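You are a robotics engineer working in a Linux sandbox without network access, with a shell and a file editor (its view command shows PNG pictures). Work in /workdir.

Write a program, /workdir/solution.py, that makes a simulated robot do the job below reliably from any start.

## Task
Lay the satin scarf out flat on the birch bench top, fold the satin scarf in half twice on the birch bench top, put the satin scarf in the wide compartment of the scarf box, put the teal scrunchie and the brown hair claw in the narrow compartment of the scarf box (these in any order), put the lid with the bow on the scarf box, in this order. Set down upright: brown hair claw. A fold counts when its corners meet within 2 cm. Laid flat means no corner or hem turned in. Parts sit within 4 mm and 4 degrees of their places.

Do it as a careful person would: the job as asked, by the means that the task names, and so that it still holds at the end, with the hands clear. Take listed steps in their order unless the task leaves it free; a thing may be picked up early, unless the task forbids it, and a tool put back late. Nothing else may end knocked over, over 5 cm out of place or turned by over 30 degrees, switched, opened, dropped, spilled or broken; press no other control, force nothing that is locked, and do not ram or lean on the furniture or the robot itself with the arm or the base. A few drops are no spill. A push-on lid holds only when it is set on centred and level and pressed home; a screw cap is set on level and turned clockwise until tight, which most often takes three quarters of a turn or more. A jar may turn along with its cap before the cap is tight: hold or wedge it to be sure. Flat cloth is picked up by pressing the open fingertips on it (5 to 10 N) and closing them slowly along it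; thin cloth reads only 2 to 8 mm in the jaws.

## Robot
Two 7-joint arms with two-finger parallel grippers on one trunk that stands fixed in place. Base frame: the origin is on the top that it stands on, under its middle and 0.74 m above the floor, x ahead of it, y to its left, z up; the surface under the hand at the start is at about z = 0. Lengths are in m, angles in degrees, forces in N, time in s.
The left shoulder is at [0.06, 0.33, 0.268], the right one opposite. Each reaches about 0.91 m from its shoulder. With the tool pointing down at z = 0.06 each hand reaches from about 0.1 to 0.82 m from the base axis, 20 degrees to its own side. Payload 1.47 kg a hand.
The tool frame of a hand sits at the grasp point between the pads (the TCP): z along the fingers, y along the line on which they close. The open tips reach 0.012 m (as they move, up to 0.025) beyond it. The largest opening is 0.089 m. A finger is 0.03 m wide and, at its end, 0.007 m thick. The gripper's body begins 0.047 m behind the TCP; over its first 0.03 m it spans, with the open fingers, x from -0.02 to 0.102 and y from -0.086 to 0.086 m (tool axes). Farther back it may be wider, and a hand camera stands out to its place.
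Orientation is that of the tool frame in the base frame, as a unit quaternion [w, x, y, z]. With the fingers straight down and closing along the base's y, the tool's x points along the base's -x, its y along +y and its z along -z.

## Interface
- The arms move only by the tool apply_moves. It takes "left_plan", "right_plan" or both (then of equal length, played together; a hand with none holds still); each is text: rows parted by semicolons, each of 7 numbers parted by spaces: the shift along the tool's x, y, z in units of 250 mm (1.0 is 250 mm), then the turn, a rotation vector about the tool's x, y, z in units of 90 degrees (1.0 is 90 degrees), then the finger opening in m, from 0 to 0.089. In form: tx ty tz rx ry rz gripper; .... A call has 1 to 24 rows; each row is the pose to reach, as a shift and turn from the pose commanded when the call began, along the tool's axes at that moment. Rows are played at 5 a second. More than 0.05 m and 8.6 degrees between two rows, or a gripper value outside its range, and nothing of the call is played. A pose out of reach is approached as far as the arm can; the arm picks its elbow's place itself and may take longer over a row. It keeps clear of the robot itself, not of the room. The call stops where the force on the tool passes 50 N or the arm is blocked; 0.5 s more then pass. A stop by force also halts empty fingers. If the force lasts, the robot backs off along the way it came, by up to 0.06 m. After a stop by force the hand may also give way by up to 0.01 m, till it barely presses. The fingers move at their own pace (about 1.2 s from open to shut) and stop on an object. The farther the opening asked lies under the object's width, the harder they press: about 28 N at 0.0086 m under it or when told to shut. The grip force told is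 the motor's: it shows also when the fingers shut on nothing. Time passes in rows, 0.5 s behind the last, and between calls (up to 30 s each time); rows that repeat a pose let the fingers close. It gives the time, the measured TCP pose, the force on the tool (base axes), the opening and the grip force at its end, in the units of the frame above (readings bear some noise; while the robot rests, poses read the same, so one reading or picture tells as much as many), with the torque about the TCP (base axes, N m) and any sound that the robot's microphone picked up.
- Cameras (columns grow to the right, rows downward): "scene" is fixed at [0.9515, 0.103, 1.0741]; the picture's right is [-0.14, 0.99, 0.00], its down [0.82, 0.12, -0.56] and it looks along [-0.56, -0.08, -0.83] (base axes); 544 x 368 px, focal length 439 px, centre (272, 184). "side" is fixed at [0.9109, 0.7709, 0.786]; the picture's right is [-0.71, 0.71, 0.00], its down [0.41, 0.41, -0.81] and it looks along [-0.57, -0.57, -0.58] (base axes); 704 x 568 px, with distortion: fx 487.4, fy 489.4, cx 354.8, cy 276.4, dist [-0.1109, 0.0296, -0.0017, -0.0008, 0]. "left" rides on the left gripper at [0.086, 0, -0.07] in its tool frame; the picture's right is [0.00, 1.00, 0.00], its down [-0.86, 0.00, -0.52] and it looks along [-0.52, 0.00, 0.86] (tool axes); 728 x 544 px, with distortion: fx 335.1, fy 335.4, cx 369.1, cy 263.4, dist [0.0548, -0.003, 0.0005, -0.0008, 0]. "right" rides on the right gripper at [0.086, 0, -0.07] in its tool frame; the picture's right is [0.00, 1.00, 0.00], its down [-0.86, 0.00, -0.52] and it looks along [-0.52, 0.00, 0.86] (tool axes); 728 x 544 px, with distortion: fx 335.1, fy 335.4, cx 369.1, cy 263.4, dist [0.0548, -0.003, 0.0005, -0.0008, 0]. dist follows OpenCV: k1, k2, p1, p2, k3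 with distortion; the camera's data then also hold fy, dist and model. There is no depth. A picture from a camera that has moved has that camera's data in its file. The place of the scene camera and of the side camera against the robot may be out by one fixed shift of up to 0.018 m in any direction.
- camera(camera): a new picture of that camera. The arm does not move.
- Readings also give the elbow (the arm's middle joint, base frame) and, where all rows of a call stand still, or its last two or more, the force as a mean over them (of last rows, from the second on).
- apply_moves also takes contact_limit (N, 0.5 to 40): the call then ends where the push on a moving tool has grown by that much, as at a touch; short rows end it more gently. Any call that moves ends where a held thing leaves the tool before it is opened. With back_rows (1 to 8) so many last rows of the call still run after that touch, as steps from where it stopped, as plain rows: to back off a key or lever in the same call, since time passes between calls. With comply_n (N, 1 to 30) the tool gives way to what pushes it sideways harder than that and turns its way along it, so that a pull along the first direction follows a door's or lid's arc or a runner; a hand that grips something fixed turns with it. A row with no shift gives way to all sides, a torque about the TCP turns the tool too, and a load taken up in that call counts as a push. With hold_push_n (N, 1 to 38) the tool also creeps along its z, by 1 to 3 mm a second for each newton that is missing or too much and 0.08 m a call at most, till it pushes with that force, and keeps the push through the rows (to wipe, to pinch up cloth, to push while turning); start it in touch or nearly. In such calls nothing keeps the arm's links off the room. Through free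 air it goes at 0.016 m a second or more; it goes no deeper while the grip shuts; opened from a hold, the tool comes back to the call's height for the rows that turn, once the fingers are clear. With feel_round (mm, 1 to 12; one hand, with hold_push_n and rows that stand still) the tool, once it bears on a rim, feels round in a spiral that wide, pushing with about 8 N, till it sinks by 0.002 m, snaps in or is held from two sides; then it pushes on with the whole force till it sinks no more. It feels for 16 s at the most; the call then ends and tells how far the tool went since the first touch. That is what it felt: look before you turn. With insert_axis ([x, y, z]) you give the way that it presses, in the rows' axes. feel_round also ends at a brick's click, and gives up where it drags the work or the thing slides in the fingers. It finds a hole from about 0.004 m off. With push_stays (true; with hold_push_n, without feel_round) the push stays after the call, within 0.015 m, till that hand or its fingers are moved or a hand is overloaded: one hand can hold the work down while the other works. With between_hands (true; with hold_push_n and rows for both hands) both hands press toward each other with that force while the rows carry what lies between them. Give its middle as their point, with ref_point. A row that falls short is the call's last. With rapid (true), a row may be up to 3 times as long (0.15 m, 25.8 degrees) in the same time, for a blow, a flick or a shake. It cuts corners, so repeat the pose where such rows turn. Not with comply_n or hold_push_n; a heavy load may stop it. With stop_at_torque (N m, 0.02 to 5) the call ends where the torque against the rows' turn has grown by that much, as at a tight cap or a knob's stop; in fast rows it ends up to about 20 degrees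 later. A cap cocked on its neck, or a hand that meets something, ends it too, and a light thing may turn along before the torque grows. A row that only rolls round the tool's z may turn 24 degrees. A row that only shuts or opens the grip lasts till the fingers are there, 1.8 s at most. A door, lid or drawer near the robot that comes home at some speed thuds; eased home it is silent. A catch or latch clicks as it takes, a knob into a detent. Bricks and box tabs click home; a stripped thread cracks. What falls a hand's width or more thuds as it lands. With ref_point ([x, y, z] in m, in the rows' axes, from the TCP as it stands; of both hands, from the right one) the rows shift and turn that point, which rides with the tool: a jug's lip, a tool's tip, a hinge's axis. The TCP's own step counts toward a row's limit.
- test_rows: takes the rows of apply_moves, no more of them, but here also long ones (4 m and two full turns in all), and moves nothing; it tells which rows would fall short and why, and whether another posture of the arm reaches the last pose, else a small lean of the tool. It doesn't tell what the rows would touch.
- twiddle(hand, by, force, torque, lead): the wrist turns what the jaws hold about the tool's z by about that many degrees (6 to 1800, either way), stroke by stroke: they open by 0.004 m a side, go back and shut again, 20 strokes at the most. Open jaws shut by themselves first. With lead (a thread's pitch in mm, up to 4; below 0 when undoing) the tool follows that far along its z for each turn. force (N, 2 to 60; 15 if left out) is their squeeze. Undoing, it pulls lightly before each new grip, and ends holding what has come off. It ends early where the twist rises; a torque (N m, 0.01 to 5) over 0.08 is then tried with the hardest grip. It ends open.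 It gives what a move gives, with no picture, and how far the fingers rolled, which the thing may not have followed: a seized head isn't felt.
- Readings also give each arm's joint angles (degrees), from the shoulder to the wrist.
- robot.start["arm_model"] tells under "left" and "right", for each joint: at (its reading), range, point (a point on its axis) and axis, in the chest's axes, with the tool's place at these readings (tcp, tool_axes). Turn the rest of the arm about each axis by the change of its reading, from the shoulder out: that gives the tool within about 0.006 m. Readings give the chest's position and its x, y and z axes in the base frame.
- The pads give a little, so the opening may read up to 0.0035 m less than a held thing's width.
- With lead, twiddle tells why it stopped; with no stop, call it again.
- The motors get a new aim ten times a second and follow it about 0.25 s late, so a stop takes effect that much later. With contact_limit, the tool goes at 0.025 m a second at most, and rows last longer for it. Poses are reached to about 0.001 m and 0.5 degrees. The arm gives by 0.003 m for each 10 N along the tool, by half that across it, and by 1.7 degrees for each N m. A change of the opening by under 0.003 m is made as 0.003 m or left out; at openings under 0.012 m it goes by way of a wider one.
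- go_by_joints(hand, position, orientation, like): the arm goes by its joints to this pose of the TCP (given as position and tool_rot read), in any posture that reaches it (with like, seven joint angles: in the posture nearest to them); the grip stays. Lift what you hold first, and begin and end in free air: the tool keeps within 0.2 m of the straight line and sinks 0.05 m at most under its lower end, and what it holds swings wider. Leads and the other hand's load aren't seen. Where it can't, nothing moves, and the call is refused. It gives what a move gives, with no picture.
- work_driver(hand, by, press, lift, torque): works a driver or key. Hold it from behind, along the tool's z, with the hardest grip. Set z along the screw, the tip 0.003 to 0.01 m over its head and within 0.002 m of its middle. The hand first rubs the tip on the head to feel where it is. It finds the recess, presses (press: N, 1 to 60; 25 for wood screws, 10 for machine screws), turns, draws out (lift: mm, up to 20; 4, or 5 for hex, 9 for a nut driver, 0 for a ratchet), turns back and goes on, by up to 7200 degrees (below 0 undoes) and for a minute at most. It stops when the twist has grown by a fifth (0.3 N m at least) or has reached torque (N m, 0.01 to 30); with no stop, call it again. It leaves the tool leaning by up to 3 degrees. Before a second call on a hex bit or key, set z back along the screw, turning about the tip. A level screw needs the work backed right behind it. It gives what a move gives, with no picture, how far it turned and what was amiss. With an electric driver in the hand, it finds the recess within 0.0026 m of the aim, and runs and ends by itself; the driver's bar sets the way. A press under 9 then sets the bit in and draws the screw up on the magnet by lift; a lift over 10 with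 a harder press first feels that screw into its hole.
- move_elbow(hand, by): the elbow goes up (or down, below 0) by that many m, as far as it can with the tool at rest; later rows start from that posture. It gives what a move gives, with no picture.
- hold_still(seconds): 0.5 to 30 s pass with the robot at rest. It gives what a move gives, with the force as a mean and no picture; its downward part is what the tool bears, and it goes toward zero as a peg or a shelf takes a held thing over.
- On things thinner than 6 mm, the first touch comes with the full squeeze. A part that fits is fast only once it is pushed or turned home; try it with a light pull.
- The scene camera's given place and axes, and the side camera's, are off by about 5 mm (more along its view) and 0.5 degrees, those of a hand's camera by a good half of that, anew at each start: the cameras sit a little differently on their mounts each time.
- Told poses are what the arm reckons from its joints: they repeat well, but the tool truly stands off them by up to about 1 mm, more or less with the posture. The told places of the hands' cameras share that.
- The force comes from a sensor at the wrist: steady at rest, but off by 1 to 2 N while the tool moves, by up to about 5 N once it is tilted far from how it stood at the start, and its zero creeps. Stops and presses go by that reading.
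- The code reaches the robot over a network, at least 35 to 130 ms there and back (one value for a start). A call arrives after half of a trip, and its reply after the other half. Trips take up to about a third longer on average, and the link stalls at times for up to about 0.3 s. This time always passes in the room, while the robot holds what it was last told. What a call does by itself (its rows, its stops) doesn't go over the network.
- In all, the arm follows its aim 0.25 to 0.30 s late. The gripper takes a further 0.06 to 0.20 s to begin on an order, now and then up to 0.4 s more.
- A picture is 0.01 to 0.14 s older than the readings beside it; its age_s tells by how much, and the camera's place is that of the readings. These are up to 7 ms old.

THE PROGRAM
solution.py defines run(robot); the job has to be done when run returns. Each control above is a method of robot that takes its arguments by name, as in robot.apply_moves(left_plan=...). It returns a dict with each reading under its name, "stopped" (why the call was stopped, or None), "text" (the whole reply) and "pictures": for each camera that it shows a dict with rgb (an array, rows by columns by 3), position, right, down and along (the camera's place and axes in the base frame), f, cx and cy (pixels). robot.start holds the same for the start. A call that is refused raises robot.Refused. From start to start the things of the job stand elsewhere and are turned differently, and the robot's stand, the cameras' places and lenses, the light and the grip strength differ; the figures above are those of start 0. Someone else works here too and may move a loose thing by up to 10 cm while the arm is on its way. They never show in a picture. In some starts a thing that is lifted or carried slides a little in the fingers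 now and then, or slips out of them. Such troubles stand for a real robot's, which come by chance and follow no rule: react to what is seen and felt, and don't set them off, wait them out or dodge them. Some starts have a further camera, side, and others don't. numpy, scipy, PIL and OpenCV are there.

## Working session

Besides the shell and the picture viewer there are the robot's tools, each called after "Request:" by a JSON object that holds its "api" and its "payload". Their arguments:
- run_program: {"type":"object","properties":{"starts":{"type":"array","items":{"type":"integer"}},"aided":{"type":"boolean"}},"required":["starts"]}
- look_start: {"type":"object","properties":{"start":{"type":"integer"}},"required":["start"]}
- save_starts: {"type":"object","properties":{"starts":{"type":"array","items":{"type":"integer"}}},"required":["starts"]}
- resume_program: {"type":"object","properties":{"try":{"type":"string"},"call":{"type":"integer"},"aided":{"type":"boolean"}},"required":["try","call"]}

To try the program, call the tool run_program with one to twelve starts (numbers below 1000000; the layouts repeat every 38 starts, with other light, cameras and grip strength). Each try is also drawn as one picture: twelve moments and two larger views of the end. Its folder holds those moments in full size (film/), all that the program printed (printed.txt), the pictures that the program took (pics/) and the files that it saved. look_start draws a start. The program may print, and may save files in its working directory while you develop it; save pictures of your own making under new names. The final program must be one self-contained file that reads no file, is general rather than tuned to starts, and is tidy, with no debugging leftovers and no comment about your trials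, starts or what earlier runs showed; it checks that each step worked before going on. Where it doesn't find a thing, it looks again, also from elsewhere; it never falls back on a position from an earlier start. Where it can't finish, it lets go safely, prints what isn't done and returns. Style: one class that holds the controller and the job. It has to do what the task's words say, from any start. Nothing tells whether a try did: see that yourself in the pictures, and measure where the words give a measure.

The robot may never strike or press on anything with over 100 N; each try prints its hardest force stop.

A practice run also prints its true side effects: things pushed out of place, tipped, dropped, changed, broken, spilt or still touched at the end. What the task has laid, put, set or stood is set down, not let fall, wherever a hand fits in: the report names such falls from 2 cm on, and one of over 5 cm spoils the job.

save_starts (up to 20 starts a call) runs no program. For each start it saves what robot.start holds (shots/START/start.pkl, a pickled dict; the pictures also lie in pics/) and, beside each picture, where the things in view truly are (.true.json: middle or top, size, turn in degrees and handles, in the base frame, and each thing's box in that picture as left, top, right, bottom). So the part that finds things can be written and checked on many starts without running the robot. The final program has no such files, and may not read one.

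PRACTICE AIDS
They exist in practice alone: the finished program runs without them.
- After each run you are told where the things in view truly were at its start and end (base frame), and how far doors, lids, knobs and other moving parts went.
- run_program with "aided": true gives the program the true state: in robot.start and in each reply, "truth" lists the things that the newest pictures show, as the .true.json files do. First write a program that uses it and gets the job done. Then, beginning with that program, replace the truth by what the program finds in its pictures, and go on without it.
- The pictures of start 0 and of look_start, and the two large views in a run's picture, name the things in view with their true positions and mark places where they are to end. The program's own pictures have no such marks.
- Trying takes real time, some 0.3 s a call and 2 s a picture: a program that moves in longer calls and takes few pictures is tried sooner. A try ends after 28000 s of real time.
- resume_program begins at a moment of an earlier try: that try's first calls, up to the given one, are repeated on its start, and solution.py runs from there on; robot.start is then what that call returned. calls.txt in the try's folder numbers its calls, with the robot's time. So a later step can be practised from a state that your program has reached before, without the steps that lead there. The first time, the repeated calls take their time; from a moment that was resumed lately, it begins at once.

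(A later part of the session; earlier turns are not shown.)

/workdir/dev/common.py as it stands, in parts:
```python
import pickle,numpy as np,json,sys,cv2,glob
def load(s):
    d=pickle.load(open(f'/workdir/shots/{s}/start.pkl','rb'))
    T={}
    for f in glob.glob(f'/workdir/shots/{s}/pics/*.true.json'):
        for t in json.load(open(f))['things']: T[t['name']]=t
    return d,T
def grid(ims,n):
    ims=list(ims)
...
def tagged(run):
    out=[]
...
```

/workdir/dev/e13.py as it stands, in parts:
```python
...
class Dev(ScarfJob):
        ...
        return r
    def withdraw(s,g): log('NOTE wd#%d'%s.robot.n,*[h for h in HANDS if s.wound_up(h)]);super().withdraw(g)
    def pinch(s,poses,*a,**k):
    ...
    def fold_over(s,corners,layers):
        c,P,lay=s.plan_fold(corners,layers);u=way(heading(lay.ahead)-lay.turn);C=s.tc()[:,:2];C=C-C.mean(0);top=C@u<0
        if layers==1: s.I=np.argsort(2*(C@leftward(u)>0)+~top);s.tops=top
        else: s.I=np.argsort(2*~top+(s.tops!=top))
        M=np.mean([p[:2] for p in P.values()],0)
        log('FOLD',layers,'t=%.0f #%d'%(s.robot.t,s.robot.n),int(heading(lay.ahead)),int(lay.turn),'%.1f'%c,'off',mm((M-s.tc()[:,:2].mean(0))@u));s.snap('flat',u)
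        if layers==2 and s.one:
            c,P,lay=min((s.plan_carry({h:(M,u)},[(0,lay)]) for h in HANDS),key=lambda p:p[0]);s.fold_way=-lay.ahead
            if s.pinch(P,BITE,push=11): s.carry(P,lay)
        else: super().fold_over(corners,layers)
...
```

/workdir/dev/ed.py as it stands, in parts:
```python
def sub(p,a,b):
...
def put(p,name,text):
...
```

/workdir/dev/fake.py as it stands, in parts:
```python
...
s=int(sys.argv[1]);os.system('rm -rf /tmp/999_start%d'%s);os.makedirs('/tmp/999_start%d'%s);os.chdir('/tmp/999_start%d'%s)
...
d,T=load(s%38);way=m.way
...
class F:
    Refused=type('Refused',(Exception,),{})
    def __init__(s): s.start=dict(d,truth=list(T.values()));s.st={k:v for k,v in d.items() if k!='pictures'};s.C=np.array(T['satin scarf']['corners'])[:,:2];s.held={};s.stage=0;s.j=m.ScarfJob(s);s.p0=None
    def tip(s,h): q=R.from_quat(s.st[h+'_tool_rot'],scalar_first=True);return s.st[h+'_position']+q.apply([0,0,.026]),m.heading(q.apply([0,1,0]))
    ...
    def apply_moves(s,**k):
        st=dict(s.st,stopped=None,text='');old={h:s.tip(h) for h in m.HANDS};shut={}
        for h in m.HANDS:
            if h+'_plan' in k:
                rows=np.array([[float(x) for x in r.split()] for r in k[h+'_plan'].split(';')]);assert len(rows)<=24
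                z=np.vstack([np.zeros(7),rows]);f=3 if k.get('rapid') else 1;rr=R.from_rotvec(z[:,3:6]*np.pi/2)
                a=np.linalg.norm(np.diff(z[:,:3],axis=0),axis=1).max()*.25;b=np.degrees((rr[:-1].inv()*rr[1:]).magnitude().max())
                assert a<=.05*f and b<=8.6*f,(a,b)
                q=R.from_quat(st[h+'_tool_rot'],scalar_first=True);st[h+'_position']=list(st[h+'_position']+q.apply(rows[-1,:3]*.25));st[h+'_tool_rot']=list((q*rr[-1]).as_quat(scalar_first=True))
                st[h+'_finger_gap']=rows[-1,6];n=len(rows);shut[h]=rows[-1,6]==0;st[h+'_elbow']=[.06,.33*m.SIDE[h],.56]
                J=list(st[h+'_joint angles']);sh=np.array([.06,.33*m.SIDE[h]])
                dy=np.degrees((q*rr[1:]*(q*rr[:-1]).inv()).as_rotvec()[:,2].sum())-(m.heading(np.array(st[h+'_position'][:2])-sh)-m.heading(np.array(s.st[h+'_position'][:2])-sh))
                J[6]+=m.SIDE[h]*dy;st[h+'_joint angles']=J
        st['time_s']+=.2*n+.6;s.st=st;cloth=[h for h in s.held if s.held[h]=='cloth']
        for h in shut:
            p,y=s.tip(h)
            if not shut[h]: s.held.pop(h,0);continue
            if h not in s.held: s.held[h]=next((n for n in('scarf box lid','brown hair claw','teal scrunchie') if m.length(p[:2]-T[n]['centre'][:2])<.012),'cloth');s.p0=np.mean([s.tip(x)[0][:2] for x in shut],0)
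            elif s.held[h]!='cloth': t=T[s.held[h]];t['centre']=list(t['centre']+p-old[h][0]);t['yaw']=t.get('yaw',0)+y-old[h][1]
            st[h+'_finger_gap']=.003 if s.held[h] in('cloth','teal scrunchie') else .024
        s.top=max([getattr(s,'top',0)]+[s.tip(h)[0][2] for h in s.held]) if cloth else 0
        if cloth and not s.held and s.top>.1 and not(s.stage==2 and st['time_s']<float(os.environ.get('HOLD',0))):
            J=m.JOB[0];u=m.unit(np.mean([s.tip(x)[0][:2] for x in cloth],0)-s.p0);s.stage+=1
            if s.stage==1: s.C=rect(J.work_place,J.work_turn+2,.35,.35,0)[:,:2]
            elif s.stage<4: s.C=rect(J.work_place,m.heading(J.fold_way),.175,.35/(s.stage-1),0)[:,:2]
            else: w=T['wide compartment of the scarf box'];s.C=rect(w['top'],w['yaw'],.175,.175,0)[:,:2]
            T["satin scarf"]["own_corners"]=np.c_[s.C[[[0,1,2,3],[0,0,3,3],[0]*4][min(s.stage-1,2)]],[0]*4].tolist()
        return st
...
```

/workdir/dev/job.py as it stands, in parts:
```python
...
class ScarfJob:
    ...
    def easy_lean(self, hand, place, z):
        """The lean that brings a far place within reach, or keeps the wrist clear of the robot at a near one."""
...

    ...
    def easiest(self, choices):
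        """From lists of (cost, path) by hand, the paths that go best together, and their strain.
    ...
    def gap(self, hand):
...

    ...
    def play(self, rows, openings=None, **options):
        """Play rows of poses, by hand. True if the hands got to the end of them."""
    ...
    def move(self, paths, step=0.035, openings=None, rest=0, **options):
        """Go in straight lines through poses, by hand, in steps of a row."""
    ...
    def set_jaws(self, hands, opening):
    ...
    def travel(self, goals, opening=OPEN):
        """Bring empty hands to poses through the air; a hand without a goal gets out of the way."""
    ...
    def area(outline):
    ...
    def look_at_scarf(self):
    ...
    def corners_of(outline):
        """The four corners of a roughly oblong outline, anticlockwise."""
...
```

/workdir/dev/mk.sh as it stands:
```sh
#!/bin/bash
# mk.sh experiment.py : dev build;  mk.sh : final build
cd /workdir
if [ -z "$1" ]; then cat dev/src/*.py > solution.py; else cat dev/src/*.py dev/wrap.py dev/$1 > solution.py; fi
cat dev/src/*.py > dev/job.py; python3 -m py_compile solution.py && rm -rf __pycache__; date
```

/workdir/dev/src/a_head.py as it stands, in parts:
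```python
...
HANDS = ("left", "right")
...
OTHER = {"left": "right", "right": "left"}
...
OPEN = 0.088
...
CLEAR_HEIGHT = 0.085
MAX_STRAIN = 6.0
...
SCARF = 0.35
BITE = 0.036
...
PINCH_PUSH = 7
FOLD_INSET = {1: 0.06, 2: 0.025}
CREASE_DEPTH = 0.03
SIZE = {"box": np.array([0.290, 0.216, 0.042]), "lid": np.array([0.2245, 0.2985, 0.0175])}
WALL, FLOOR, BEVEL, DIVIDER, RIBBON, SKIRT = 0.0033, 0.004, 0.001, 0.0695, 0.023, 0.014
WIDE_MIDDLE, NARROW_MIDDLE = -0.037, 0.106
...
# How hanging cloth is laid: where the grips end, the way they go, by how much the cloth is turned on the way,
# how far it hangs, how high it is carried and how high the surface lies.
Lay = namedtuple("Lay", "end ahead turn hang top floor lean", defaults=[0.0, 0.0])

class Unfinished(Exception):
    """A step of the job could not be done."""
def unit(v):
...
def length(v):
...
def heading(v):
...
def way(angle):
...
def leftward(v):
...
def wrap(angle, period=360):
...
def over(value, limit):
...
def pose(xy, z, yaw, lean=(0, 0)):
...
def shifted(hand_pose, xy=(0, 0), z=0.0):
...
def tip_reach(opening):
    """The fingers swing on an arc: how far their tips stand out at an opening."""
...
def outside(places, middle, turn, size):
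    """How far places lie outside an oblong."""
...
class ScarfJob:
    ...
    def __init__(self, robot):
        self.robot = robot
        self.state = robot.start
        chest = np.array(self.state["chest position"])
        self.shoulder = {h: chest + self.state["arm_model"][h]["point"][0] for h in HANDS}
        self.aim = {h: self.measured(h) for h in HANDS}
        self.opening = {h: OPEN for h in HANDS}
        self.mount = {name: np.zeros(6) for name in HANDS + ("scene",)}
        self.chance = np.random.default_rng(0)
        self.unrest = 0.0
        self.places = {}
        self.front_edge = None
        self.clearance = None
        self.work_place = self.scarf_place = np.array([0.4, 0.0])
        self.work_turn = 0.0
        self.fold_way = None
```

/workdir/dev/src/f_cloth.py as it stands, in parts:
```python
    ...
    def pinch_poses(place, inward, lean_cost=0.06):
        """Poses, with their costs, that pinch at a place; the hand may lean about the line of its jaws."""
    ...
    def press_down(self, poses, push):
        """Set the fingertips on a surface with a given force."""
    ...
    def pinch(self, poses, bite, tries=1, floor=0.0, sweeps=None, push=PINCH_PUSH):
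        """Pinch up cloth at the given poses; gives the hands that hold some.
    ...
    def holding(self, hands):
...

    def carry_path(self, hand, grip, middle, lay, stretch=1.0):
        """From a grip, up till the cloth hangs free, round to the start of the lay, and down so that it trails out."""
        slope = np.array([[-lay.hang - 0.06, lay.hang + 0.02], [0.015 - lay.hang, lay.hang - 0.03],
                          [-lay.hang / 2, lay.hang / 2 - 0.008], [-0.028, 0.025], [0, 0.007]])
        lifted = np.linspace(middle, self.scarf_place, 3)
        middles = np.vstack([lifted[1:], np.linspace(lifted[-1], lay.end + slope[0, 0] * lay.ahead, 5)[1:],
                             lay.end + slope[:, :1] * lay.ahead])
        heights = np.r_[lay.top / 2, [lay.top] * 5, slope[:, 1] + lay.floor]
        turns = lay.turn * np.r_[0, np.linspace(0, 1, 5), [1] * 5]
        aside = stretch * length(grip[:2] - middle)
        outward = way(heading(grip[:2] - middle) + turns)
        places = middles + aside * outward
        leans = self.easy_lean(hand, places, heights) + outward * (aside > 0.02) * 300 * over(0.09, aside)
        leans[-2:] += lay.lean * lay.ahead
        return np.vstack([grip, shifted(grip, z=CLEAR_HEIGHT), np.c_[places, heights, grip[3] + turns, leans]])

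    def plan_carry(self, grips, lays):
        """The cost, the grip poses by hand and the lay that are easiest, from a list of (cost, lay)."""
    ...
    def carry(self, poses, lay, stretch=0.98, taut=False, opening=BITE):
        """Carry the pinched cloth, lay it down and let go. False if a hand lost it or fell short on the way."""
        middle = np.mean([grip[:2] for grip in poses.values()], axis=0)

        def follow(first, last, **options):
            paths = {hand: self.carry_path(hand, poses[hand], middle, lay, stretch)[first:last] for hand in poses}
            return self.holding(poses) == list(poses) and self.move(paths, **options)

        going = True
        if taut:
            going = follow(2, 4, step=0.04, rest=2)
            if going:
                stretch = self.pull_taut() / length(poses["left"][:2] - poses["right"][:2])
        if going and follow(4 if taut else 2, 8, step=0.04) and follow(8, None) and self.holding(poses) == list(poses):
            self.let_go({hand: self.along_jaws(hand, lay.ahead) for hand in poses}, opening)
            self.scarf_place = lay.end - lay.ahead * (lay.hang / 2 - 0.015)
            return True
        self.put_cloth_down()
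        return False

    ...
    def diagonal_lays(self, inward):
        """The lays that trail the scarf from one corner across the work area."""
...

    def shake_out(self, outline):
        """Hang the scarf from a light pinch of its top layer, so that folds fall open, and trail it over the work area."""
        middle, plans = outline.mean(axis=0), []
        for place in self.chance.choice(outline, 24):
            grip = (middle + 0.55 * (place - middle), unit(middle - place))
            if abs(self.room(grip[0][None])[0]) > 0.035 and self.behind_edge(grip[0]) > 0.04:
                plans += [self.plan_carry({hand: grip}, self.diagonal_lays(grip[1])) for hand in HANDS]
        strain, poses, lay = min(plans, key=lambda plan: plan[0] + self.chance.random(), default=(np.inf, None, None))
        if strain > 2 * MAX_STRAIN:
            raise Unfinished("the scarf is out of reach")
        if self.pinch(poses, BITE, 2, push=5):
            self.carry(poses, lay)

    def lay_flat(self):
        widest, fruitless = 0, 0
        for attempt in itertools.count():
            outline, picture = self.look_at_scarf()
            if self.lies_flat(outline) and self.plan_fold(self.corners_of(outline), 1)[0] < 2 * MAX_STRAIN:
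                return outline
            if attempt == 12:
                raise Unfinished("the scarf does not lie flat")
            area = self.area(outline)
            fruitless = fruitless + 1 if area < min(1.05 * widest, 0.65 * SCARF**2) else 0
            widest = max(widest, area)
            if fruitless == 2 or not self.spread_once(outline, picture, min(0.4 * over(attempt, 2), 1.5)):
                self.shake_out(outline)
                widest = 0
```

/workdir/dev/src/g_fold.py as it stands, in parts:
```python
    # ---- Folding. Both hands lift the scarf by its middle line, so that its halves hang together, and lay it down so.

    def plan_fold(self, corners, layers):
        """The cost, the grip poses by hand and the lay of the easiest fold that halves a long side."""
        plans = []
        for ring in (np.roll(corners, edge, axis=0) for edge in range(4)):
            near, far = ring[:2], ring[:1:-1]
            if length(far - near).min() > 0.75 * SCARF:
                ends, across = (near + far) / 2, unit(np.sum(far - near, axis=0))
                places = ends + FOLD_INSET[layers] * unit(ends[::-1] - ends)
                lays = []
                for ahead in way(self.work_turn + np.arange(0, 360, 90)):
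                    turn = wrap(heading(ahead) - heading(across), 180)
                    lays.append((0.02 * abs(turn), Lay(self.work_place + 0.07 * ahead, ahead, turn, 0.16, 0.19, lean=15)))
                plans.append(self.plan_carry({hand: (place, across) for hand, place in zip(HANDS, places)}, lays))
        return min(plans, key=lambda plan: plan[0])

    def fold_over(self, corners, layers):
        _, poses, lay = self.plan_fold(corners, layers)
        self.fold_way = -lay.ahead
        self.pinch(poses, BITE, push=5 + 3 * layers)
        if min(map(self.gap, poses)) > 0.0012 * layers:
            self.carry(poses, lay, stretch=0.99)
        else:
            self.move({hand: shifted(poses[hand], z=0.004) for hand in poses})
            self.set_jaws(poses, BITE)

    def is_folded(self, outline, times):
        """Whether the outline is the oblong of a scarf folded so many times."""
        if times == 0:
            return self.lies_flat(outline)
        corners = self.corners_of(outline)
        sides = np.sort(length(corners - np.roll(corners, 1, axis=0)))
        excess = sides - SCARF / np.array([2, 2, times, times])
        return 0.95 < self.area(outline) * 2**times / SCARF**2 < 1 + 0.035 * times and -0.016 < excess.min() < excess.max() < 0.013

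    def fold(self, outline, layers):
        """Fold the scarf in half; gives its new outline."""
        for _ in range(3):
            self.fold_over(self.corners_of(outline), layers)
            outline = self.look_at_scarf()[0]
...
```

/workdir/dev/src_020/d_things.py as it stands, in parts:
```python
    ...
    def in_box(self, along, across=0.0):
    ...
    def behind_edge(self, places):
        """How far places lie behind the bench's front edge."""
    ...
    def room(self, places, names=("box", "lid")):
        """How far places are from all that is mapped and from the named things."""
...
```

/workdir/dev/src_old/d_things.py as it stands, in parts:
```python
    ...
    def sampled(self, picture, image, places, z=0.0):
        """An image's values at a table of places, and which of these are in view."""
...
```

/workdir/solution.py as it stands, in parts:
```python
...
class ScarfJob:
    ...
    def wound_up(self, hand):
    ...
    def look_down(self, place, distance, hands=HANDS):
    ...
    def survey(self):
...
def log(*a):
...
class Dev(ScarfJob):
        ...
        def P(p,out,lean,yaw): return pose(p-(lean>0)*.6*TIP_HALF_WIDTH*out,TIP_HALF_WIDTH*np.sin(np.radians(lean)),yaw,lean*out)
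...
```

```bash
cd /workdir/dev; python3 - <<'E'
from ed import *
sub('a_head.py','''FOLD_INSET = {1: 0.06, 2: 0.025}
CREASE_DEPTH = 0.03
''','''FOLD_INSET = {1: 0.06, 2: 0.027}
FOLD_BITE = {1: BITE, 2: 0.069}
CREASE_DEPTH, CREASE_BITE, CREASE_LEAN = 0.04, 0.057, 3
''')
sub('a_head.py','''# how far it hangs, how high it is carried and how high the surface lies.
Lay = namedtuple("Lay", "end ahead turn hang top floor lean", defaults=[0.0, 0.0])''','''# how far it hangs, how high it is carried, how high the surface lies, how the hands lean at the end,
# and how far the cloth is dragged so that its hems trail.
Lay = namedtuple("Lay", "end ahead turn hang top floor lean drag", defaults=[0.0, 0.0, 0.03])''')
sub('a_head.py','''        self.fold_way = None
''','''        self.fold_ways = []
''') if 'self.fold_way = None' in open('src/a_head.py').read() else None
put('f_cloth.py','pinch','''    def pinch(self, poses, bite, tries=1, sweep=np.zeros(2), push=PINCH_PUSH):
        """Pinch up cloth at the given poses; gives the hands that hold some.

        With a sweep, one finger stays put and pins the cloth while the other goes that way and ploughs it up.
        """
        starts = {hand: shifted(poses[hand], -sweep * bite / 2) for hand in poses}
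        self.travel({hand: shifted(starts[hand], z=CLEAR_HEIGHT) for hand in poses}, bite)
        empty = list(poses)
        for attempt in range(tries):
            if attempt:
                bite += 0.016
                self.set_jaws(empty, bite)
            self.press_down({hand: shifted(starts[hand], z=tip_reach(bite) - tip_reach(0)) for hand in empty}, push)
            self.slide_jaws(empty, np.r_[np.arange(bite - 0.004, 0.01, -0.004), 0, 0], sweep)
            jammed = [hand for hand in empty if self.gap(hand) > 0.006]
            if jammed:
                self.slide_jaws(jammed, np.array([0.02, 0.02, 0, 0, 0]), twist=4)
            self.move({hand: shifted(self.aim[hand], z=0.014) for hand in empty}, step=0.007)
            empty = [hand for hand in poses if not self.holding([hand])]
            if not empty:
                break
        return self.holding(poses)

    def slide_jaws(self, hands, openings, sweep=np.zeros(2), twist=0.6):
        """Take the jaws through openings while their tips stay on the surface, working them to and fro a little."""
        first = self.opening[hands[0]]
        rises = tip_reach(np.maximum(openings, 0.018)) - tip_reach(max(first, 0.018)) - 0.0003
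        steps = np.array([pose(sweep * (first - opening) / 2, rise, twist * (-1) ** row * (row < len(openings) - 2))
                          for row, (opening, rise) in enumerate(zip(openings, rises))])
        if not self.play({hand: self.aim[hand] + steps for hand in hands}, {hand: openings for hand in hands}):
            self.set_jaws(hands, openings[-1])
''')
put('f_cloth.py','carry_path','''    def carry_path(self, hand, grip, middle, lay, stretch=1.0):
        """From a grip, up till the cloth hangs free, round to the start of the lay, and down so that it trails out."""
        hanging = np.r_[1 + 0.015 / lay.hang, 0.9, 0.72, 0.5, 0.025 / lay.hang, 0]
        behind = lay.hang * hanging + lay.drag * hanging**3
        lifted = np.linspace(middle, self.scarf_place, 3)
        middles = np.vstack([lifted[1:], np.linspace(lifted[-1], lay.end - behind[0] * lay.ahead, 5)[1:],
                             lay.end - behind[:, None] * lay.ahead])
        heights = np.r_[lay.top / 2, [lay.top] * 5, np.maximum(lay.hang * hanging, 0.007) + lay.floor]
        turns = lay.turn * np.r_[0, np.linspace(0, 1, 5), [1] * 6]
        aside = stretch * length(grip[:2] - middle)
        outward = way(heading(grip[:2] - middle) + turns)
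        places = middles + aside * outward
        leans = self.easy_lean(hand, places, heights) + outward * (aside > 0.02) * 380 * over(0.09, aside)
        leans[-2:] += lay.lean * lay.ahead
        return np.vstack([grip, shifted(grip, z=CLEAR_HEIGHT), np.c_[places, heights, grip[3] + turns, leans]])
''')
sub('f_cloth.py','''            self.scarf_place = lay.end - lay.ahead * (lay.hang / 2 - 0.015)
''','''            self.scarf_place = lay.end - lay.ahead * (lay.hang / 2 - 0.015)
            self.fold_ways = [angle + lay.turn for angle in self.fold_ways]
''')
put('f_cloth.py','shake_out','''    def shake_out(self, outline):
        """Hang the scarf from a light pinch of its top layer, so that folds fall open, and trail it over the work area."""
        middle, plans = outline.mean(axis=0), []
        loose_side, self.fold_ways = way(self.fold_ways).sum(axis=0), []
        for place in self.chance.choice(outline, 30):
            inward = unit(middle - place)
            grip = (place + 0.045 * inward, inward)
            if abs(self.room(grip[0][None])[0]) > 0.03 and self.behind_edge(grip[0]) > 0.04:
                for hand in HANDS:
                    strain, poses, lay = self.plan_carry({hand: grip}, self.diagonal_lays(inward))
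                    if strain < 2 * MAX_STRAIN:
                        plans.append((strain + self.chance.random() - 60 * (place - middle) @ loose_side, poses, lay))
        if not plans:
            raise Unfinished("the scarf is out of reach")
        _, poses, lay = min(plans, key=lambda plan: plan[0])
        if self.pinch(poses, 0.03, 2, push=5):
            self.carry(poses, lay)
''')
sub('f_cloth.py','if fruitless == 2 or not','if self.fold_ways or fruitless == 2 or not')
open('src/g_fold.py','w').write('''    # ---- Folding. Both hands lift the scarf by its middle line, so that its halves hang together, and lay it down so.

    def fold_lays(self, layers):
        """The lays that end a fold, each with the cost of the step that follows it."""
        hang, lays = (SCARF - FOLD_BITE[layers]) / 2 + 0.003, []
        for ahead in way(self.work_turn + np.arange(0, 360, 90)):
            lay = Lay(self.work_place + 0.11 * ahead, ahead, 0.0, hang, 0.19, lean=15, drag=0.04 + 0.03 * layers)
            middle = lay.end - (hang - SCARF / 4) * ahead
            if layers == 1:
                half = middle + np.array([[-1, -2], [1, -2], [1, 2], [-1, 2]]) @ [ahead, leftward(ahead)] * SCARF / 4
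                cost = min(self.easiest({hand: self.pinch_poses(*grip) for hand, grip in grips.items()})[0]
                           for grips in self.fold_grips(half, 2))
            else:
                cost = self.plan_boxing(middle + SCARF / 4 * ahead, -ahead)[0]
            lays.append((cost / 2, lay))
        return lays

    @staticmethod
    def fold_grips(corners, layers):
        """The pairs of grips, by hand, on a line that halves two long sides."""
        for ring in (np.roll(corners, edge, axis=0) for edge in range(4)):
            near, far = ring[:2], ring[:1:-1]
            if length(far - near).min() > 0.75 * SCARF:
                ends, across = (near + far) / 2, unit(np.sum(far - near, axis=0))
                places = ends + FOLD_INSET[layers] * unit(ends[::-1] - ends)
                yield {hand: (place, across) for hand, place in zip(HANDS, places)}

    def plan_fold(self, outline, layers):
        """The cost, the grip poses by hand and the lay of the easiest fold."""
        lays, plans = self.fold_lays(layers), []
        for grips in self.fold_grips(self.corners_of(outline), layers):
            turns = [wrap(heading(lay.ahead) - heading(grips["left"][1]), 180) for _, lay in lays]
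            plans.append(self.plan_carry(grips, [(cost + 0.02 * abs(turn), lay._replace(turn=turn))
                                                 for turn, (cost, lay) in zip(turns, lays)]))
        return min(plans, key=lambda plan: plan[0], default=(np.inf, None, None))

    def halves(self, hand):
        """How far the cloth reaches over the bench to either side of a hand that has lifted its middle a little."""
        picture, steps = self.picture(hand), np.arange(0.07, 0.19, 0.001)
        ridge = unit(self.aim[OTHER[hand]][:2] - self.aim[hand][:2])
        starts = self.aim[hand][:2] + np.linspace(-0.005, 0.02, 7)[:, None, None] * ridge
        lines = [starts + side * steps[:, None] * leftward(ridge) for side in (1, -1)]
        teal = np.array([self.sampled(picture, self.teal(picture), places, 0.002)[0] > 0.5 for places in lines])
        return np.median((teal * steps).max(axis=2), axis=1)

    def held_evenly(self, layers, tolerance):
        """Whether the hands have taken up all layers, and as much cloth from one side as from the other."""
        if not all(0.0009 < self.gap(hand) < 0.006 for hand in HANDS):
            return False
        self.move({hand: shifted(self.aim[hand], z=0.05 - 0.016 * layers) for hand in HANDS}, step=0.01)
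        halves = np.array([self.halves(hand) for hand in HANDS])
        return np.ptp(halves, axis=1).max() < tolerance and halves.mean(axis=1).max() < (SCARF - FOLD_BITE[layers]) / 2 + 0.014

    def put_back(self, poses, bite):
        """Lower the pinched cloth and smooth the pleat out again."""
        self.move({hand: shifted(poses[hand], z=0.0005) for hand in poses}, step=0.012, contact_limit=10)
        self.slide_jaws(list(poses), np.arange(0.014, min(bite + 0.025, OPEN), 0.008))

    def fold(self, outline, layers):
        """Fold the scarf in half; gives its new outline."""
        for tolerance in (0.009, 0.01, 0.012, 0.014):
            strain, poses, lay = self.plan_fold(outline, layers)
            if strain > 3 * MAX_STRAIN:
                break
            self.pinch(poses, FOLD_BITE[layers], push=6 + 2 * layers)
            if self.held_evenly(layers, tolerance):
                self.carry(poses, lay, stretch=0.99)
                self.fold_ways.append(heading(-lay.ahead))
                outline = self.look_at_scarf()[0]
                break
            self.put_back(poses, FOLD_BITE[layers])
            outline = self.look_at_scarf()[0]
        if not self.is_folded(outline, layers):
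            raise Unfinished("the corners of a fold do not meet")
        return outline

    def is_folded(self, outline, times):
        """Whether the outline is the oblong of a scarf folded so many times."""
        corners = self.corners_of(outline)
        excess = np.sort(length(corners - np.roll(corners, 1, axis=0))) - SCARF / np.array([2, 2, times, times])
        share = self.area(outline) * 2**times / SCARF**2
        return abs(share - 1) < 0.03 + 0.03 * times and -0.022 < excess.min() < excess.max() < 0.014

    # ---- The folded scarf goes into the box, hanging from the middle of its last crease.

    def plan_boxing(self, crease, inward):
        hang, lays = SCARF / 2 - CREASE_DEPTH + 0.008, []
        for ahead in way(self.places["box"][3] + np.arange(0, 360, 90)):
            turn = wrap(heading(-ahead) - heading(inward))
            end = self.in_box(WIDE_MIDDLE) + (hang - SCARF / 4 + 0.003) * ahead
            lays.append((0.003 * abs(turn), Lay(end, ahead, turn, hang, 0.23, FLOOR + 0.003, 10)))
        return self.plan_carry({"left": (crease + CREASE_DEPTH * inward, inward)}, lays)

    def lift_into_box(self, outline):
        corners = self.corners_of(outline)
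        sides = np.roll(corners, -1, axis=0) - corners
        edge = np.argmax(leftward(sides) @ way(self.fold_ways[-1]))
        inward = leftward(unit(sides[edge]))
        _, poses, lay = self.plan_boxing(corners[edge] + sides[edge] / 2, inward)
        ploughing = {hand: poses[hand] + pose((0, 0), 0.001, 0, -CREASE_LEAN * inward) for hand in poses}
        if self.pinch(ploughing, CREASE_BITE, sweep=inward, push=12):
            self.carry(poses, lay, opening=0.016)

    def box_scarf(self):
        outline = self.fold(self.fold(self.lay_flat(), 1), 2)
        for _ in range(3):
            self.lift_into_box(outline)
            outline = self.look_at_scarf()[0]
            if not self.is_folded(outline, 2):
                break
            if outside(outline, self.in_box(WIDE_MIDDLE), self.places["box"][3], (0.21, 0.21)).max() < 0.008:
                return
        raise Unfinished("the scarf does not lie folded in the wide compartment")

''')
E
grep -n "fold_way\b" src/*; cat src/d_things.py
```

```text
    # ---- The box and its lid. A thing's pose is like a hand's, with the middle of its foot for a place.

    def placed(self, thing, points):
        """Points given in a thing's own axes, as level places and heights."""
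        points = thing[:3] + np.multiply(points, [1, -1, -1]) @ self.rotation(thing).as_matrix().T
        return points[..., :2], points[..., 2]

    def rough_pose(self, name, picture, foot):
        """Where the pattern of maroon that the box or the lid makes fits a picture best."""
        maroon, seen = self.sampled(picture, self.maroon(picture), MAP, foot + 0.02)
        evidence = 2 * (cv2.dilate(maroon, np.ones((3, 3))) if name == "box" else maroon) - seen
        around = np.moveaxis(np.mgrid[-42:43, -42:43], 0, -1) * CELL
        best = (-np.inf,)
        for yaw in range(0, 180, 3):
            beyond = outside(around, 0, yaw, SIZE[name][:2])
            if name == "box":
                parts = [(2, np.abs(beyond + 0.002) < 0.004), (-1.5, beyond < -0.035)]
            else:
                ribbons = (np.abs(around @ way([yaw, yaw + 90]).T).min(axis=-1) < RIBBON / 2) & (beyond < 0)
                parts = [(2, (beyond < 0) & ~ribbons), (-1, ribbons)]
            parts.append((-0.5, np.abs(beyond - 0.017) < 0.008))
            fit = cv2.filter2D(evidence, -1, sum(weight * part / part.sum() for weight, part in parts))
            if fit.max() > best[0]:
                best = (fit.max(), pose(MAP.reshape(-1, 2)[fit.argmax()], foot, yaw))
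        return best[1]

    def maroon_edges(self, name, thing, picture):
        """Points where the thing's maroon ends as the camera sees it, and the ways out of it, in its own axes."""
        size, top, lines = SIZE[name][:2], SIZE[name][2] - BEVEL, []
        eye = self.rotation(thing).inv().apply(picture["position"] - thing[:3])[:2] * [1, -1]
        for out in way(np.arange(0, 360, 90)):
            half = np.abs(out) @ size / 2
            steps = np.linspace(-0.44, 0.44, 36) * (np.abs(leftward(out)) @ size)
            within = eye @ out < half
            outer = (half, top if within else 3 * BEVEL, out, steps)
            if name == "box":
                inner = (half - WALL, FLOOR if within else top, -out, steps)
            else:
                inner = (RIBBON / 2, top, -out, steps[np.abs(steps) > 0.05])
            for offset, z, outward, along in (inner, outer):
                lines += [np.r_[offset * out + step * leftward(out), z, outward, 0] for step in along]
        return np.hsplit(np.array(lines), 2)

    def edge_marks(self, name, thing, picture, reach):
        """Find those edges within reach of where they should be: their points, pixels and normals in the picture."""
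        def pixels_of(own):
            return self.to_pixels(picture, *self.placed(thing, own))

        points, outward = self.maroon_edges(name, thing, picture)
        red, green, blue = self.channels(picture, 0.9)
        steps = np.linspace(-reach, reach, 41)
        shade, seen = self.sampled(picture, 2 * green - red - blue,
                                   *self.placed(thing, points[:, None] + steps[:, None] * outward[:, None]))
        slope = ndimage.gaussian_filter1d(shade, 1.5, axis=1, order=1) * ndimage.minimum_filter1d(seen, 9, axis=1)
        weight = over(slope, 0.6 * slope.max(axis=1, keepdims=True)) + 1e-9
        found = points + (weight @ steps / weight.sum(axis=1))[:, None] * outward
        pixels = pixels_of(found)
        normals = leftward(unit(pixels_of(found + 0.002 * np.cross([0, 0, 1], outward)) - pixels))
        beside = (pixels[:, None] + np.c_[[-4, -2, -1, 4]] * normals[:, None]).astype(np.float32)
        maroon = cv2.remap(self.maroon(picture).astype(np.float32), beside, None, cv2.INTER_LINEAR) > 0.5
        good = seen[:, 15:26].all(axis=1) & maroon[:, :3].any(axis=1) & ~maroon[:, 3]
        return points[good], pixels[good], normals[good]

    def misfit(self, thing, picture, marks):
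        points, pixels, normals = marks
        return dot(self.to_pixels(picture, *self.placed(thing, points)) - pixels, normals)

    def exact_pose(self, name, picture, thing):
        """Fit the box or the lid to its edges, from a pose near the true one. None if they do not fit."""
        freedom = np.array([0.02, 0.02, 0.01, 10, 3, 3] if name == "lid" else [0.02, 0.02, 0.001, 10, 0, 0])
        for reach in (0.016, 0.009, 0.005, 0.005):
            marks = self.edge_marks(name, thing, picture, reach)
            fit = least_squares(lambda change: np.r_[self.misfit(thing + freedom * change, picture, marks), change],
                                np.zeros(6), loss="soft_l1", f_scale=0.4)
            thing = thing + freedom * fit.x
        fitting = np.abs(fit.fun[:-6]) < max(1.2, 0.0008 * picture["f"] / length(picture["position"] - thing[:3]))
        points, _, normals = (part[fitting] for part in marks)
        inner = outside(points[:, :2], 0, 0, SIZE[name][:2]) < -0.002
        enough = fitting.sum() > max(65, 0.65 * len(fitting)) and inner.sum() > 25
        return thing if enough and np.linalg.eigvalsh(normals.T @ normals)[0] > 15 else None

    def calibrate(self, hand, name, pictures):
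        """Work out how a hand's camera sits on its mount, from its views of one thing from several sides."""
        def misfits(change):
            self.mount[hand] = change[:6] * [0.003, 0.003, 0.005, 0.005, 0.005, 0.005]
            self.places[name] = first + pose(0.02 * change[6:8], -first[2], 5 * change[8])
            return np.concatenate([change] + [self.misfit(self.places[name], *view) for view in zip(pictures, marks)])

        first, change = self.places[name], np.zeros(9)
        for reach in (0.014, 0.007, 0.005):
            marks = [self.edge_marks(name, self.places[name], picture, reach) for picture in pictures]
            change = least_squares(misfits, change, loss="soft_l1", f_scale=0.6).x
            misfits(change)

    def face_narrow_end(self, pictures):
        """Turn the box's pose toward the end where the pale divider hides a strip of the walls."""
        def maroon_at(end):
            points = np.array([[[end * DIVIDER, side * (SIZE["box"][1] / 2 - WALL - 0.002), z]
                                for z in np.linspace(0.018, 0.03, 5)] for side in (-1, 1)])
            return sum(self.sampled(picture, self.maroon(picture), *self.placed(self.places["box"], points))[0].sum()
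                       for picture in pictures)

        self.places["box"][3] += 180 * (maroon_at(1) > maroon_at(-1))

    def in_box(self, along, across=0.0):
        return self.placed(self.places["box"], [along, across, 0])[0]

    # ---- Finding things

    def small_thing(self, name, picture):
        """The pose of the patch that has the colour and the size of the claw or the scrunchie, or None."""
        mask, size = (self.brown(picture), (0.029, 0.045)) if name == "claw" else (self.teal(picture), (0.053, 0.056))
        best = (0.55, None)
        for blob in self.blobs(mask):
            outline = self.on_level(picture, blob, 0.018).astype(np.float32)
            middle, sides, turn = cv2.minAreaRect(outline)
            doubt = np.abs(np.sort(sides) / size - 1).max() + 2 * over(0.4, self.area(outline) / np.prod(size))
            if doubt < best[0] and self.behind_edge(middle) > 0 and self.in_clear_view(picture, blob).all():
                best = (doubt, pose(middle, FLOOR, turn + 90 * (sides[1] > sides[0])))
        return best[1]

    def spot(self, name, picture):
        """A thing's pose in a picture, or None; it is noted as the thing's place."""
        last = self.places.get(name)
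        if name in SIZE:
            found = None if last is None else self.exact_pose(name, picture, last)
            for foot in (0, 0.02, 0.04) if name == "lid" else (0,):
                if found is None:
                    found = self.exact_pose(name, picture, self.rough_pose(name, picture, foot))
        else:
            found = self.small_thing(name, picture)
        if found is not None:
            if last is not None:
                found[3] = last[3] + wrap(found[3] - last[3], 180)
            self.places[name] = found
        return found

    def look_round(self):
        """Pictures of the whole bench, each time from somewhat other places."""
        for hand, place in (("left", (0.44, 0.5)), ("left", (0.44, 0.2)), ("right", (0.38, -0.05)), ("right", (0.42, -0.42))):
            yield self.look_down(place + self.chance.uniform(-0.03, 0.03, 2), 0.52, [hand])

    def locate(self, name):
        """Look at a thing from right above it; where it is gone, look for it all over the bench."""
        for _ in range(5):
            last = self.places.pop(name, None) if name not in SIZE else self.places.get(name)
            found = None
            if last is not None:
                found = self.spot(name, self.look_down(last[:2], 0.33 if name in SIZE else 0.22))
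            if found is None:
                any(self.spot(name, picture) is not None for picture in self.look_round())
            elif length(found[:2] - last[:2]) < 0.03:
                return found
        raise Unfinished(f"the {name} is nowhere to be seen")

    # ---- The bench

    def behind_edge(self, places):
        """How far places lie behind the bench's front edge."""
        outward, offset = self.front_edge
        return offset - np.asarray(places) @ outward

    def wood_map(self, pictures):
        """The cells of the map that look like the bench top in any picture, and those that any picture shows."""
        woods, seens = zip(*[self.sampled(picture, self.wood(picture), MAP) for picture in pictures])
        return ndimage.binary_opening(np.max(woods, axis=0) > 0.5), np.any(seens, axis=0)

    def find_front_edge(self, pictures):
        """The line ahead of the robot along which most wood ends."""
        wood, seen = self.wood_map(pictures)
        fall = -np.stack(np.gradient(ndimage.gaussian_filter(1.0 * wood, 1)), axis=-1)
        border = (length(fall) > 0.1) & ndimage.binary_erosion(seen, iterations=4)
        best = (-np.inf,)
        for outward in way(np.arange(-70, 70.1, 0.5)):
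            votes, offsets = np.histogram(MAP[border] @ outward, np.arange(0.3, 0.9, CELL), weights=fall[border] @ outward)
            votes = ndimage.gaussian_filter1d(votes, 1)
            if votes.max() > best[0]:
                best = (votes.max(), outward, offsets[votes.argmax()] + CELL / 2)
        self.front_edge = best[1:]

    def map_bench(self, pictures):
        """Map how far each cell is from the bench's edges and from the things that are to stay where they are."""
        self.find_front_edge(pictures)
        free = self.wood_map(pictures)[0].astype(np.uint8)
        for name, size in SIZE.items():
            free[outside(MAP, self.places[name][:2], self.places[name][3], size[:2]) < 0.005] = 1
        for outline, _ in map(self.scarf_in, pictures):
            if outline is not None:
                cv2.fillPoly(free, [np.int32((outline - MAP[0, 0])[:, ::-1] / CELL)], 1)
        taken = ndimage.binary_opening(free == 0, iterations=3, border_value=1) | (self.behind_edge(MAP) < 0)
        for name in set(self.places) - set(SIZE):
            taken |= length(MAP - self.places[name][:2]) < 0.045
        self.clearance = CELL * (ndimage.distance_transform_edt(~taken) - ndimage.distance_transform_edt(taken))

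    def room(self, places, names=("box", "lid")):
        """How far places are from all that is mapped and from the named things."""
        cells = np.moveaxis((places - MAP[0, 0]) / CELL, -1, 0)
        return np.min([ndimage.map_coordinates(self.clearance, cells, order=1, cval=-1)]
                      + [outside(places, self.places[name][:2], self.places[name][3], SIZE[name][:2]) for name in names],
                      axis=0)

    def survey(self):
        self.find_front_edge([self.picture("scene")])
        pictures = list(self.look_round())
        for name, picture in itertools.product(("box", "lid", "claw", "scrunchie"), pictures[1::2] + pictures[::2]):
            if name not in self.places:
                self.spot(name, picture)
        for hand in HANDS:
            for name in set(SIZE) - set(self.places):
                self.locate(name)
            name = min(SIZE, key=lambda thing: length(self.places[thing][:2] - self.shoulder[hand][:2] - (0.4, 0)))
            views = [(self.spot(name, picture), picture) for picture in pictures if picture["camera"] == hand]
            for side in (-1, 1):
                place = np.maximum(self.places[name][:2], (0.26, -np.inf))
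                yaws = self.bearing(hand, place) + side * np.arange(45, 91, 15)
                self.travel({hand: self.view_pose(hand, place, 0.29, yaws)[1]})
                pictures.append(self.picture(hand))
                views.append((self.spot(name, pictures[-1]), pictures[-1]))
            self.calibrate(hand, name, [picture for found, picture in views
                                        if found is not None and length((found - self.places[name])[:2]) < 0.022])
        self.face_narrow_end(pictures)
        self.map_bench(pictures)
```

```bash
cd /workdir/dev; cat > e15.py <<'E'


JOB=[];CAP=520
class Cap(Exception): pass
def mm(v): return str(np.int32(np.round(np.array(v)*1e3)).tolist()).replace(',','')
class Dev(ScarfJob):
    def tc(s): return np.array(s.robot.T['satin scarf']['own_corners'])
    def errs(s): return np.sort([length(a-b) for a,b in itertools.combinations(s.tc(),2)])
    def snap(s,u):
        C=s.tc()[s.I,:2];C=C-C.mean(0);return mm(C@u)+mm(C@leftward(u))+'z'+mm(s.robot.T['satin scarf']['top_z'])
    def lies_flat(s,o):
        log('flat?',round(s.area(o)/.1225,2));r=super().lies_flat(o)
        if s.robot.t>CAP-(60 if r else 85): raise Cap
        return r
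    def withdraw(s,g): log('NOTE wd#%d'%s.robot.n,*[h for h in HANDS if s.wound_up(h)]);super().withdraw(g)
    def shake_out(s,o): super().shake_out(o);log('SHAKE',*s.got)
    def slide_jaws(s,*a,**k):
        if k: log('NOTE jam')
        super().slide_jaws(*a,**k)
    def pinch(s,poses,*a,**k):
        r=super().pinch(poses,*a,**k);s.got=['%.1f'%(s.gap(h)*1e3) for h in poses]
        if len(r)<len(poses) or k.get('push',0)>5: log('HELD',*s.got)
        return r
    def close(s,tag,d): s.look_down(s.scarf_place,d);log('TAG',s.robot.n,tag)
    def plan_fold(s,o,layers):
        r=c,P,lay=super().plan_fold(o,layers)
        if P and s.folding:
            u=way(heading(lay.ahead)-lay.turn);C=s.tc()[:,:2];C=C-C.mean(0);top=C@u<0;s.u=u
            if layers==1: s.I=np.argsort(2*(C@leftward(u)>0)+~top);s.tops=top
            else: s.I=np.argsort(2*~top+(s.tops!=top))
            M=np.mean([p[:2] for p in P.values()],0)
            log('FOLD',layers,'t=%.0f #%d'%(s.robot.t,s.robot.n),int(heading(lay.ahead)),int(lay.turn),'%.1f'%c,'off',mm((M-s.tc()[:,:2].mean(0))@u))
        return r
    def halves(s,h):
        r=super().halves(h);log('TAG',s.robot.n,'half');log('SNAP',mm(r if leftward(s.aim[OTHER[h]][:2]-s.aim[h][:2])@s.u<0 else r[::-1]));return r
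    def is_folded(s,o,n):
        r=super().is_folded(o,n);c=s.corners_of(o)
        log('ERR',r,mm(s.errs()[[1,5][n-1]]),mm(length(c-np.roll(c,1,0))),round(s.area(o)*2**n/.1225,2),s.snap(way(s.fold_ways[-1])) if s.fold_ways else '')
        s.close('fold%d %s'%(n+(not s.folding),mm(s.errs()[[1,5][n-1]])),.42-.1*n);return r
    def fold(s,o,n):
        s.folding=1
        try: return super().fold(o,n)
        finally: s.folding=0
    def lift_into_box(s,o): log('XFER #%d'%s.robot.n);super().lift_into_box(o)
def main(robot,start):
    j=Dev(robot);JOB.append(j);j.folding=0
    j.survey()
    for _ in range(3):
        if j.attempt(j.make_room) is None: break
    try:
        while robot.t<CAP-170:
            r=j.attempt(j.box_scarf);log('STEP',r or 'ok','t=%.0f'%robot.t)
            if r: j.attempt(j.release)
    except Cap: pass
E
sed -i 's/m.heading(J.fold_way)/m.heading(J.u)/; s/else: w=T/elif s.stage>4: s.stage=1;s.C=rect(J.work_place,J.work_turn+2,.35,.35,0)[:,:2]\n            else: w=T/' fake.py; ./mk.sh e15.py; cat >> ../solution.py <<'E'
Dev.halves=lambda s,h,f=Dev.halves:f(s,h)*0+.14
E
time python3 fake.py 534 | cut -c1-1500;  python3 fake.py 546 | cut -c1-700; ./mk.sh e15.py
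```

```text
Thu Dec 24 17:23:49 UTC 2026
flat? 0.2 flat? 1.0 FOLD 1 t=61 #48 180 -2 3.4 off 0 ERR True 0 [352 177 352 176] 1.0 [7 7 -7 -7][-175 -175 175 175]z58 FOLD 2 t=83 #65 -90 -2 4.2 off -1 NOTE wd#65 NOTE wd#78 ERR True 0 [176 175 176 176] 0.99 [0 0 0 0][0 0 0 0]z58 XFER #83 ERR True 0 [176 176 177 175] 1.0 [0 0 0 0][0 0 0 0]z58 STEP ok t=136 flat? 0.25 SHAKE 3.0 flat? 1.0 FOLD 1 t=162 #111 180 -2 3.2 off 0 ERR True 0 [351 176 351 176] 1.0 [6 6 -6 -6][-175 -175 175 175]z58 FOLD 2 t=183 #128 -90 -2 4.1 off -1 NOTE wd#140 ERR True 0 [177 176 176 176] 0.99 [0 0 0 0][0 0 0 0]z58 XFER #145 ERR True 0 [176 176 177 175] 1.0 [0 0 0 0][0 0 0 0]z58 STEP ok t=232 flat? 0.25 SHAKE 3.0 flat? 1.0 FOLD 1 t=258 #173 180 -2 3.2 off 0 ERR True 0 [351 176 351 176] 1.0 [6 6 -6 -6][-175 -175 175 175]z58 FOLD 2 t=279 #190 -90 -2 4.1 off -1 NOTE wd#202 ERR True 0 [177 176 176 176] 0.99 [0 0 0 0][0 0 0 0]z58 XFER #207 ERR True 0 [176 176 177 175] 1.0 [0 0 0 0][0 0 0 0]z58 STEP ok t=328 flat? 0.25 SHAKE 3.0 flat? 1.0 FOLD 1 t=353 #235 180 -2 3.2 off 0 ERR True 0 [351 176 351 176] 1.0 [6 6 -6 -6][-175 -175 175 175]z58 FOLD 2 t=374 #252 -90 -2 4.1 off -1 NOTE wd#264 ERR True 0 [177 176 176 176] 0.99 [0 0 0 0][0 0 0 0]z58 XFER #269 ERR True 0 [176 177 176 176] 1.0 [0 0 0 0][0 0 0 0]z58 STEP ok t=424 END t=424 wall=19 
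flat? 0.25 flat? 1.0 FOLD 1 t=66 #48 45 -2 2.9 off 0 ERR True 0 [351 177 350 177] 1.0 [-6 6 -6 6][175 -175 175 -175]z79 FOLD 2 t=88 #65 135 -1 5.8 off 0 ERR True 0 [176 176 174 175] 1.0 [0 0 0 0][0 0 0 0]z79 XFER #81 ERR True 0 [176 176 176 176] 1.0 [0 0 0 0][0 0 0 0]z79 STEP ok t=133 flat? 0.25 SHAKE 3.0 flat? 1.0 FOLD 1 t=158 #108 45 -2 2.8 off 0 ERR True 0 [352 177 350 178] 1.0 [-7 7 -7 7][175 -175 175 -175]z79 FOLD 2 t=180 #125 135 -2 5.8 off 0 ERR True 0 [174 177 174 176] 1.0 [0 0 0 0][0 0 0 0]z79 XFER #141 ERR True 0 [176 176 176 176] 1.0 [0 0 0 0][0 0 0 0]z79 STEP ok t=225 flat? 0.25 SHAKE 3.0 flat? 1.0 FOLD 1 t=249 #168 45 -2 2.8 off 0 ERR True 0 [352 177 350 178] 1.0 [-7 7 -7 7][175
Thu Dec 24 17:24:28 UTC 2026
real	0m21.331s
user	0m19.030s
sys	0m0.754s
```

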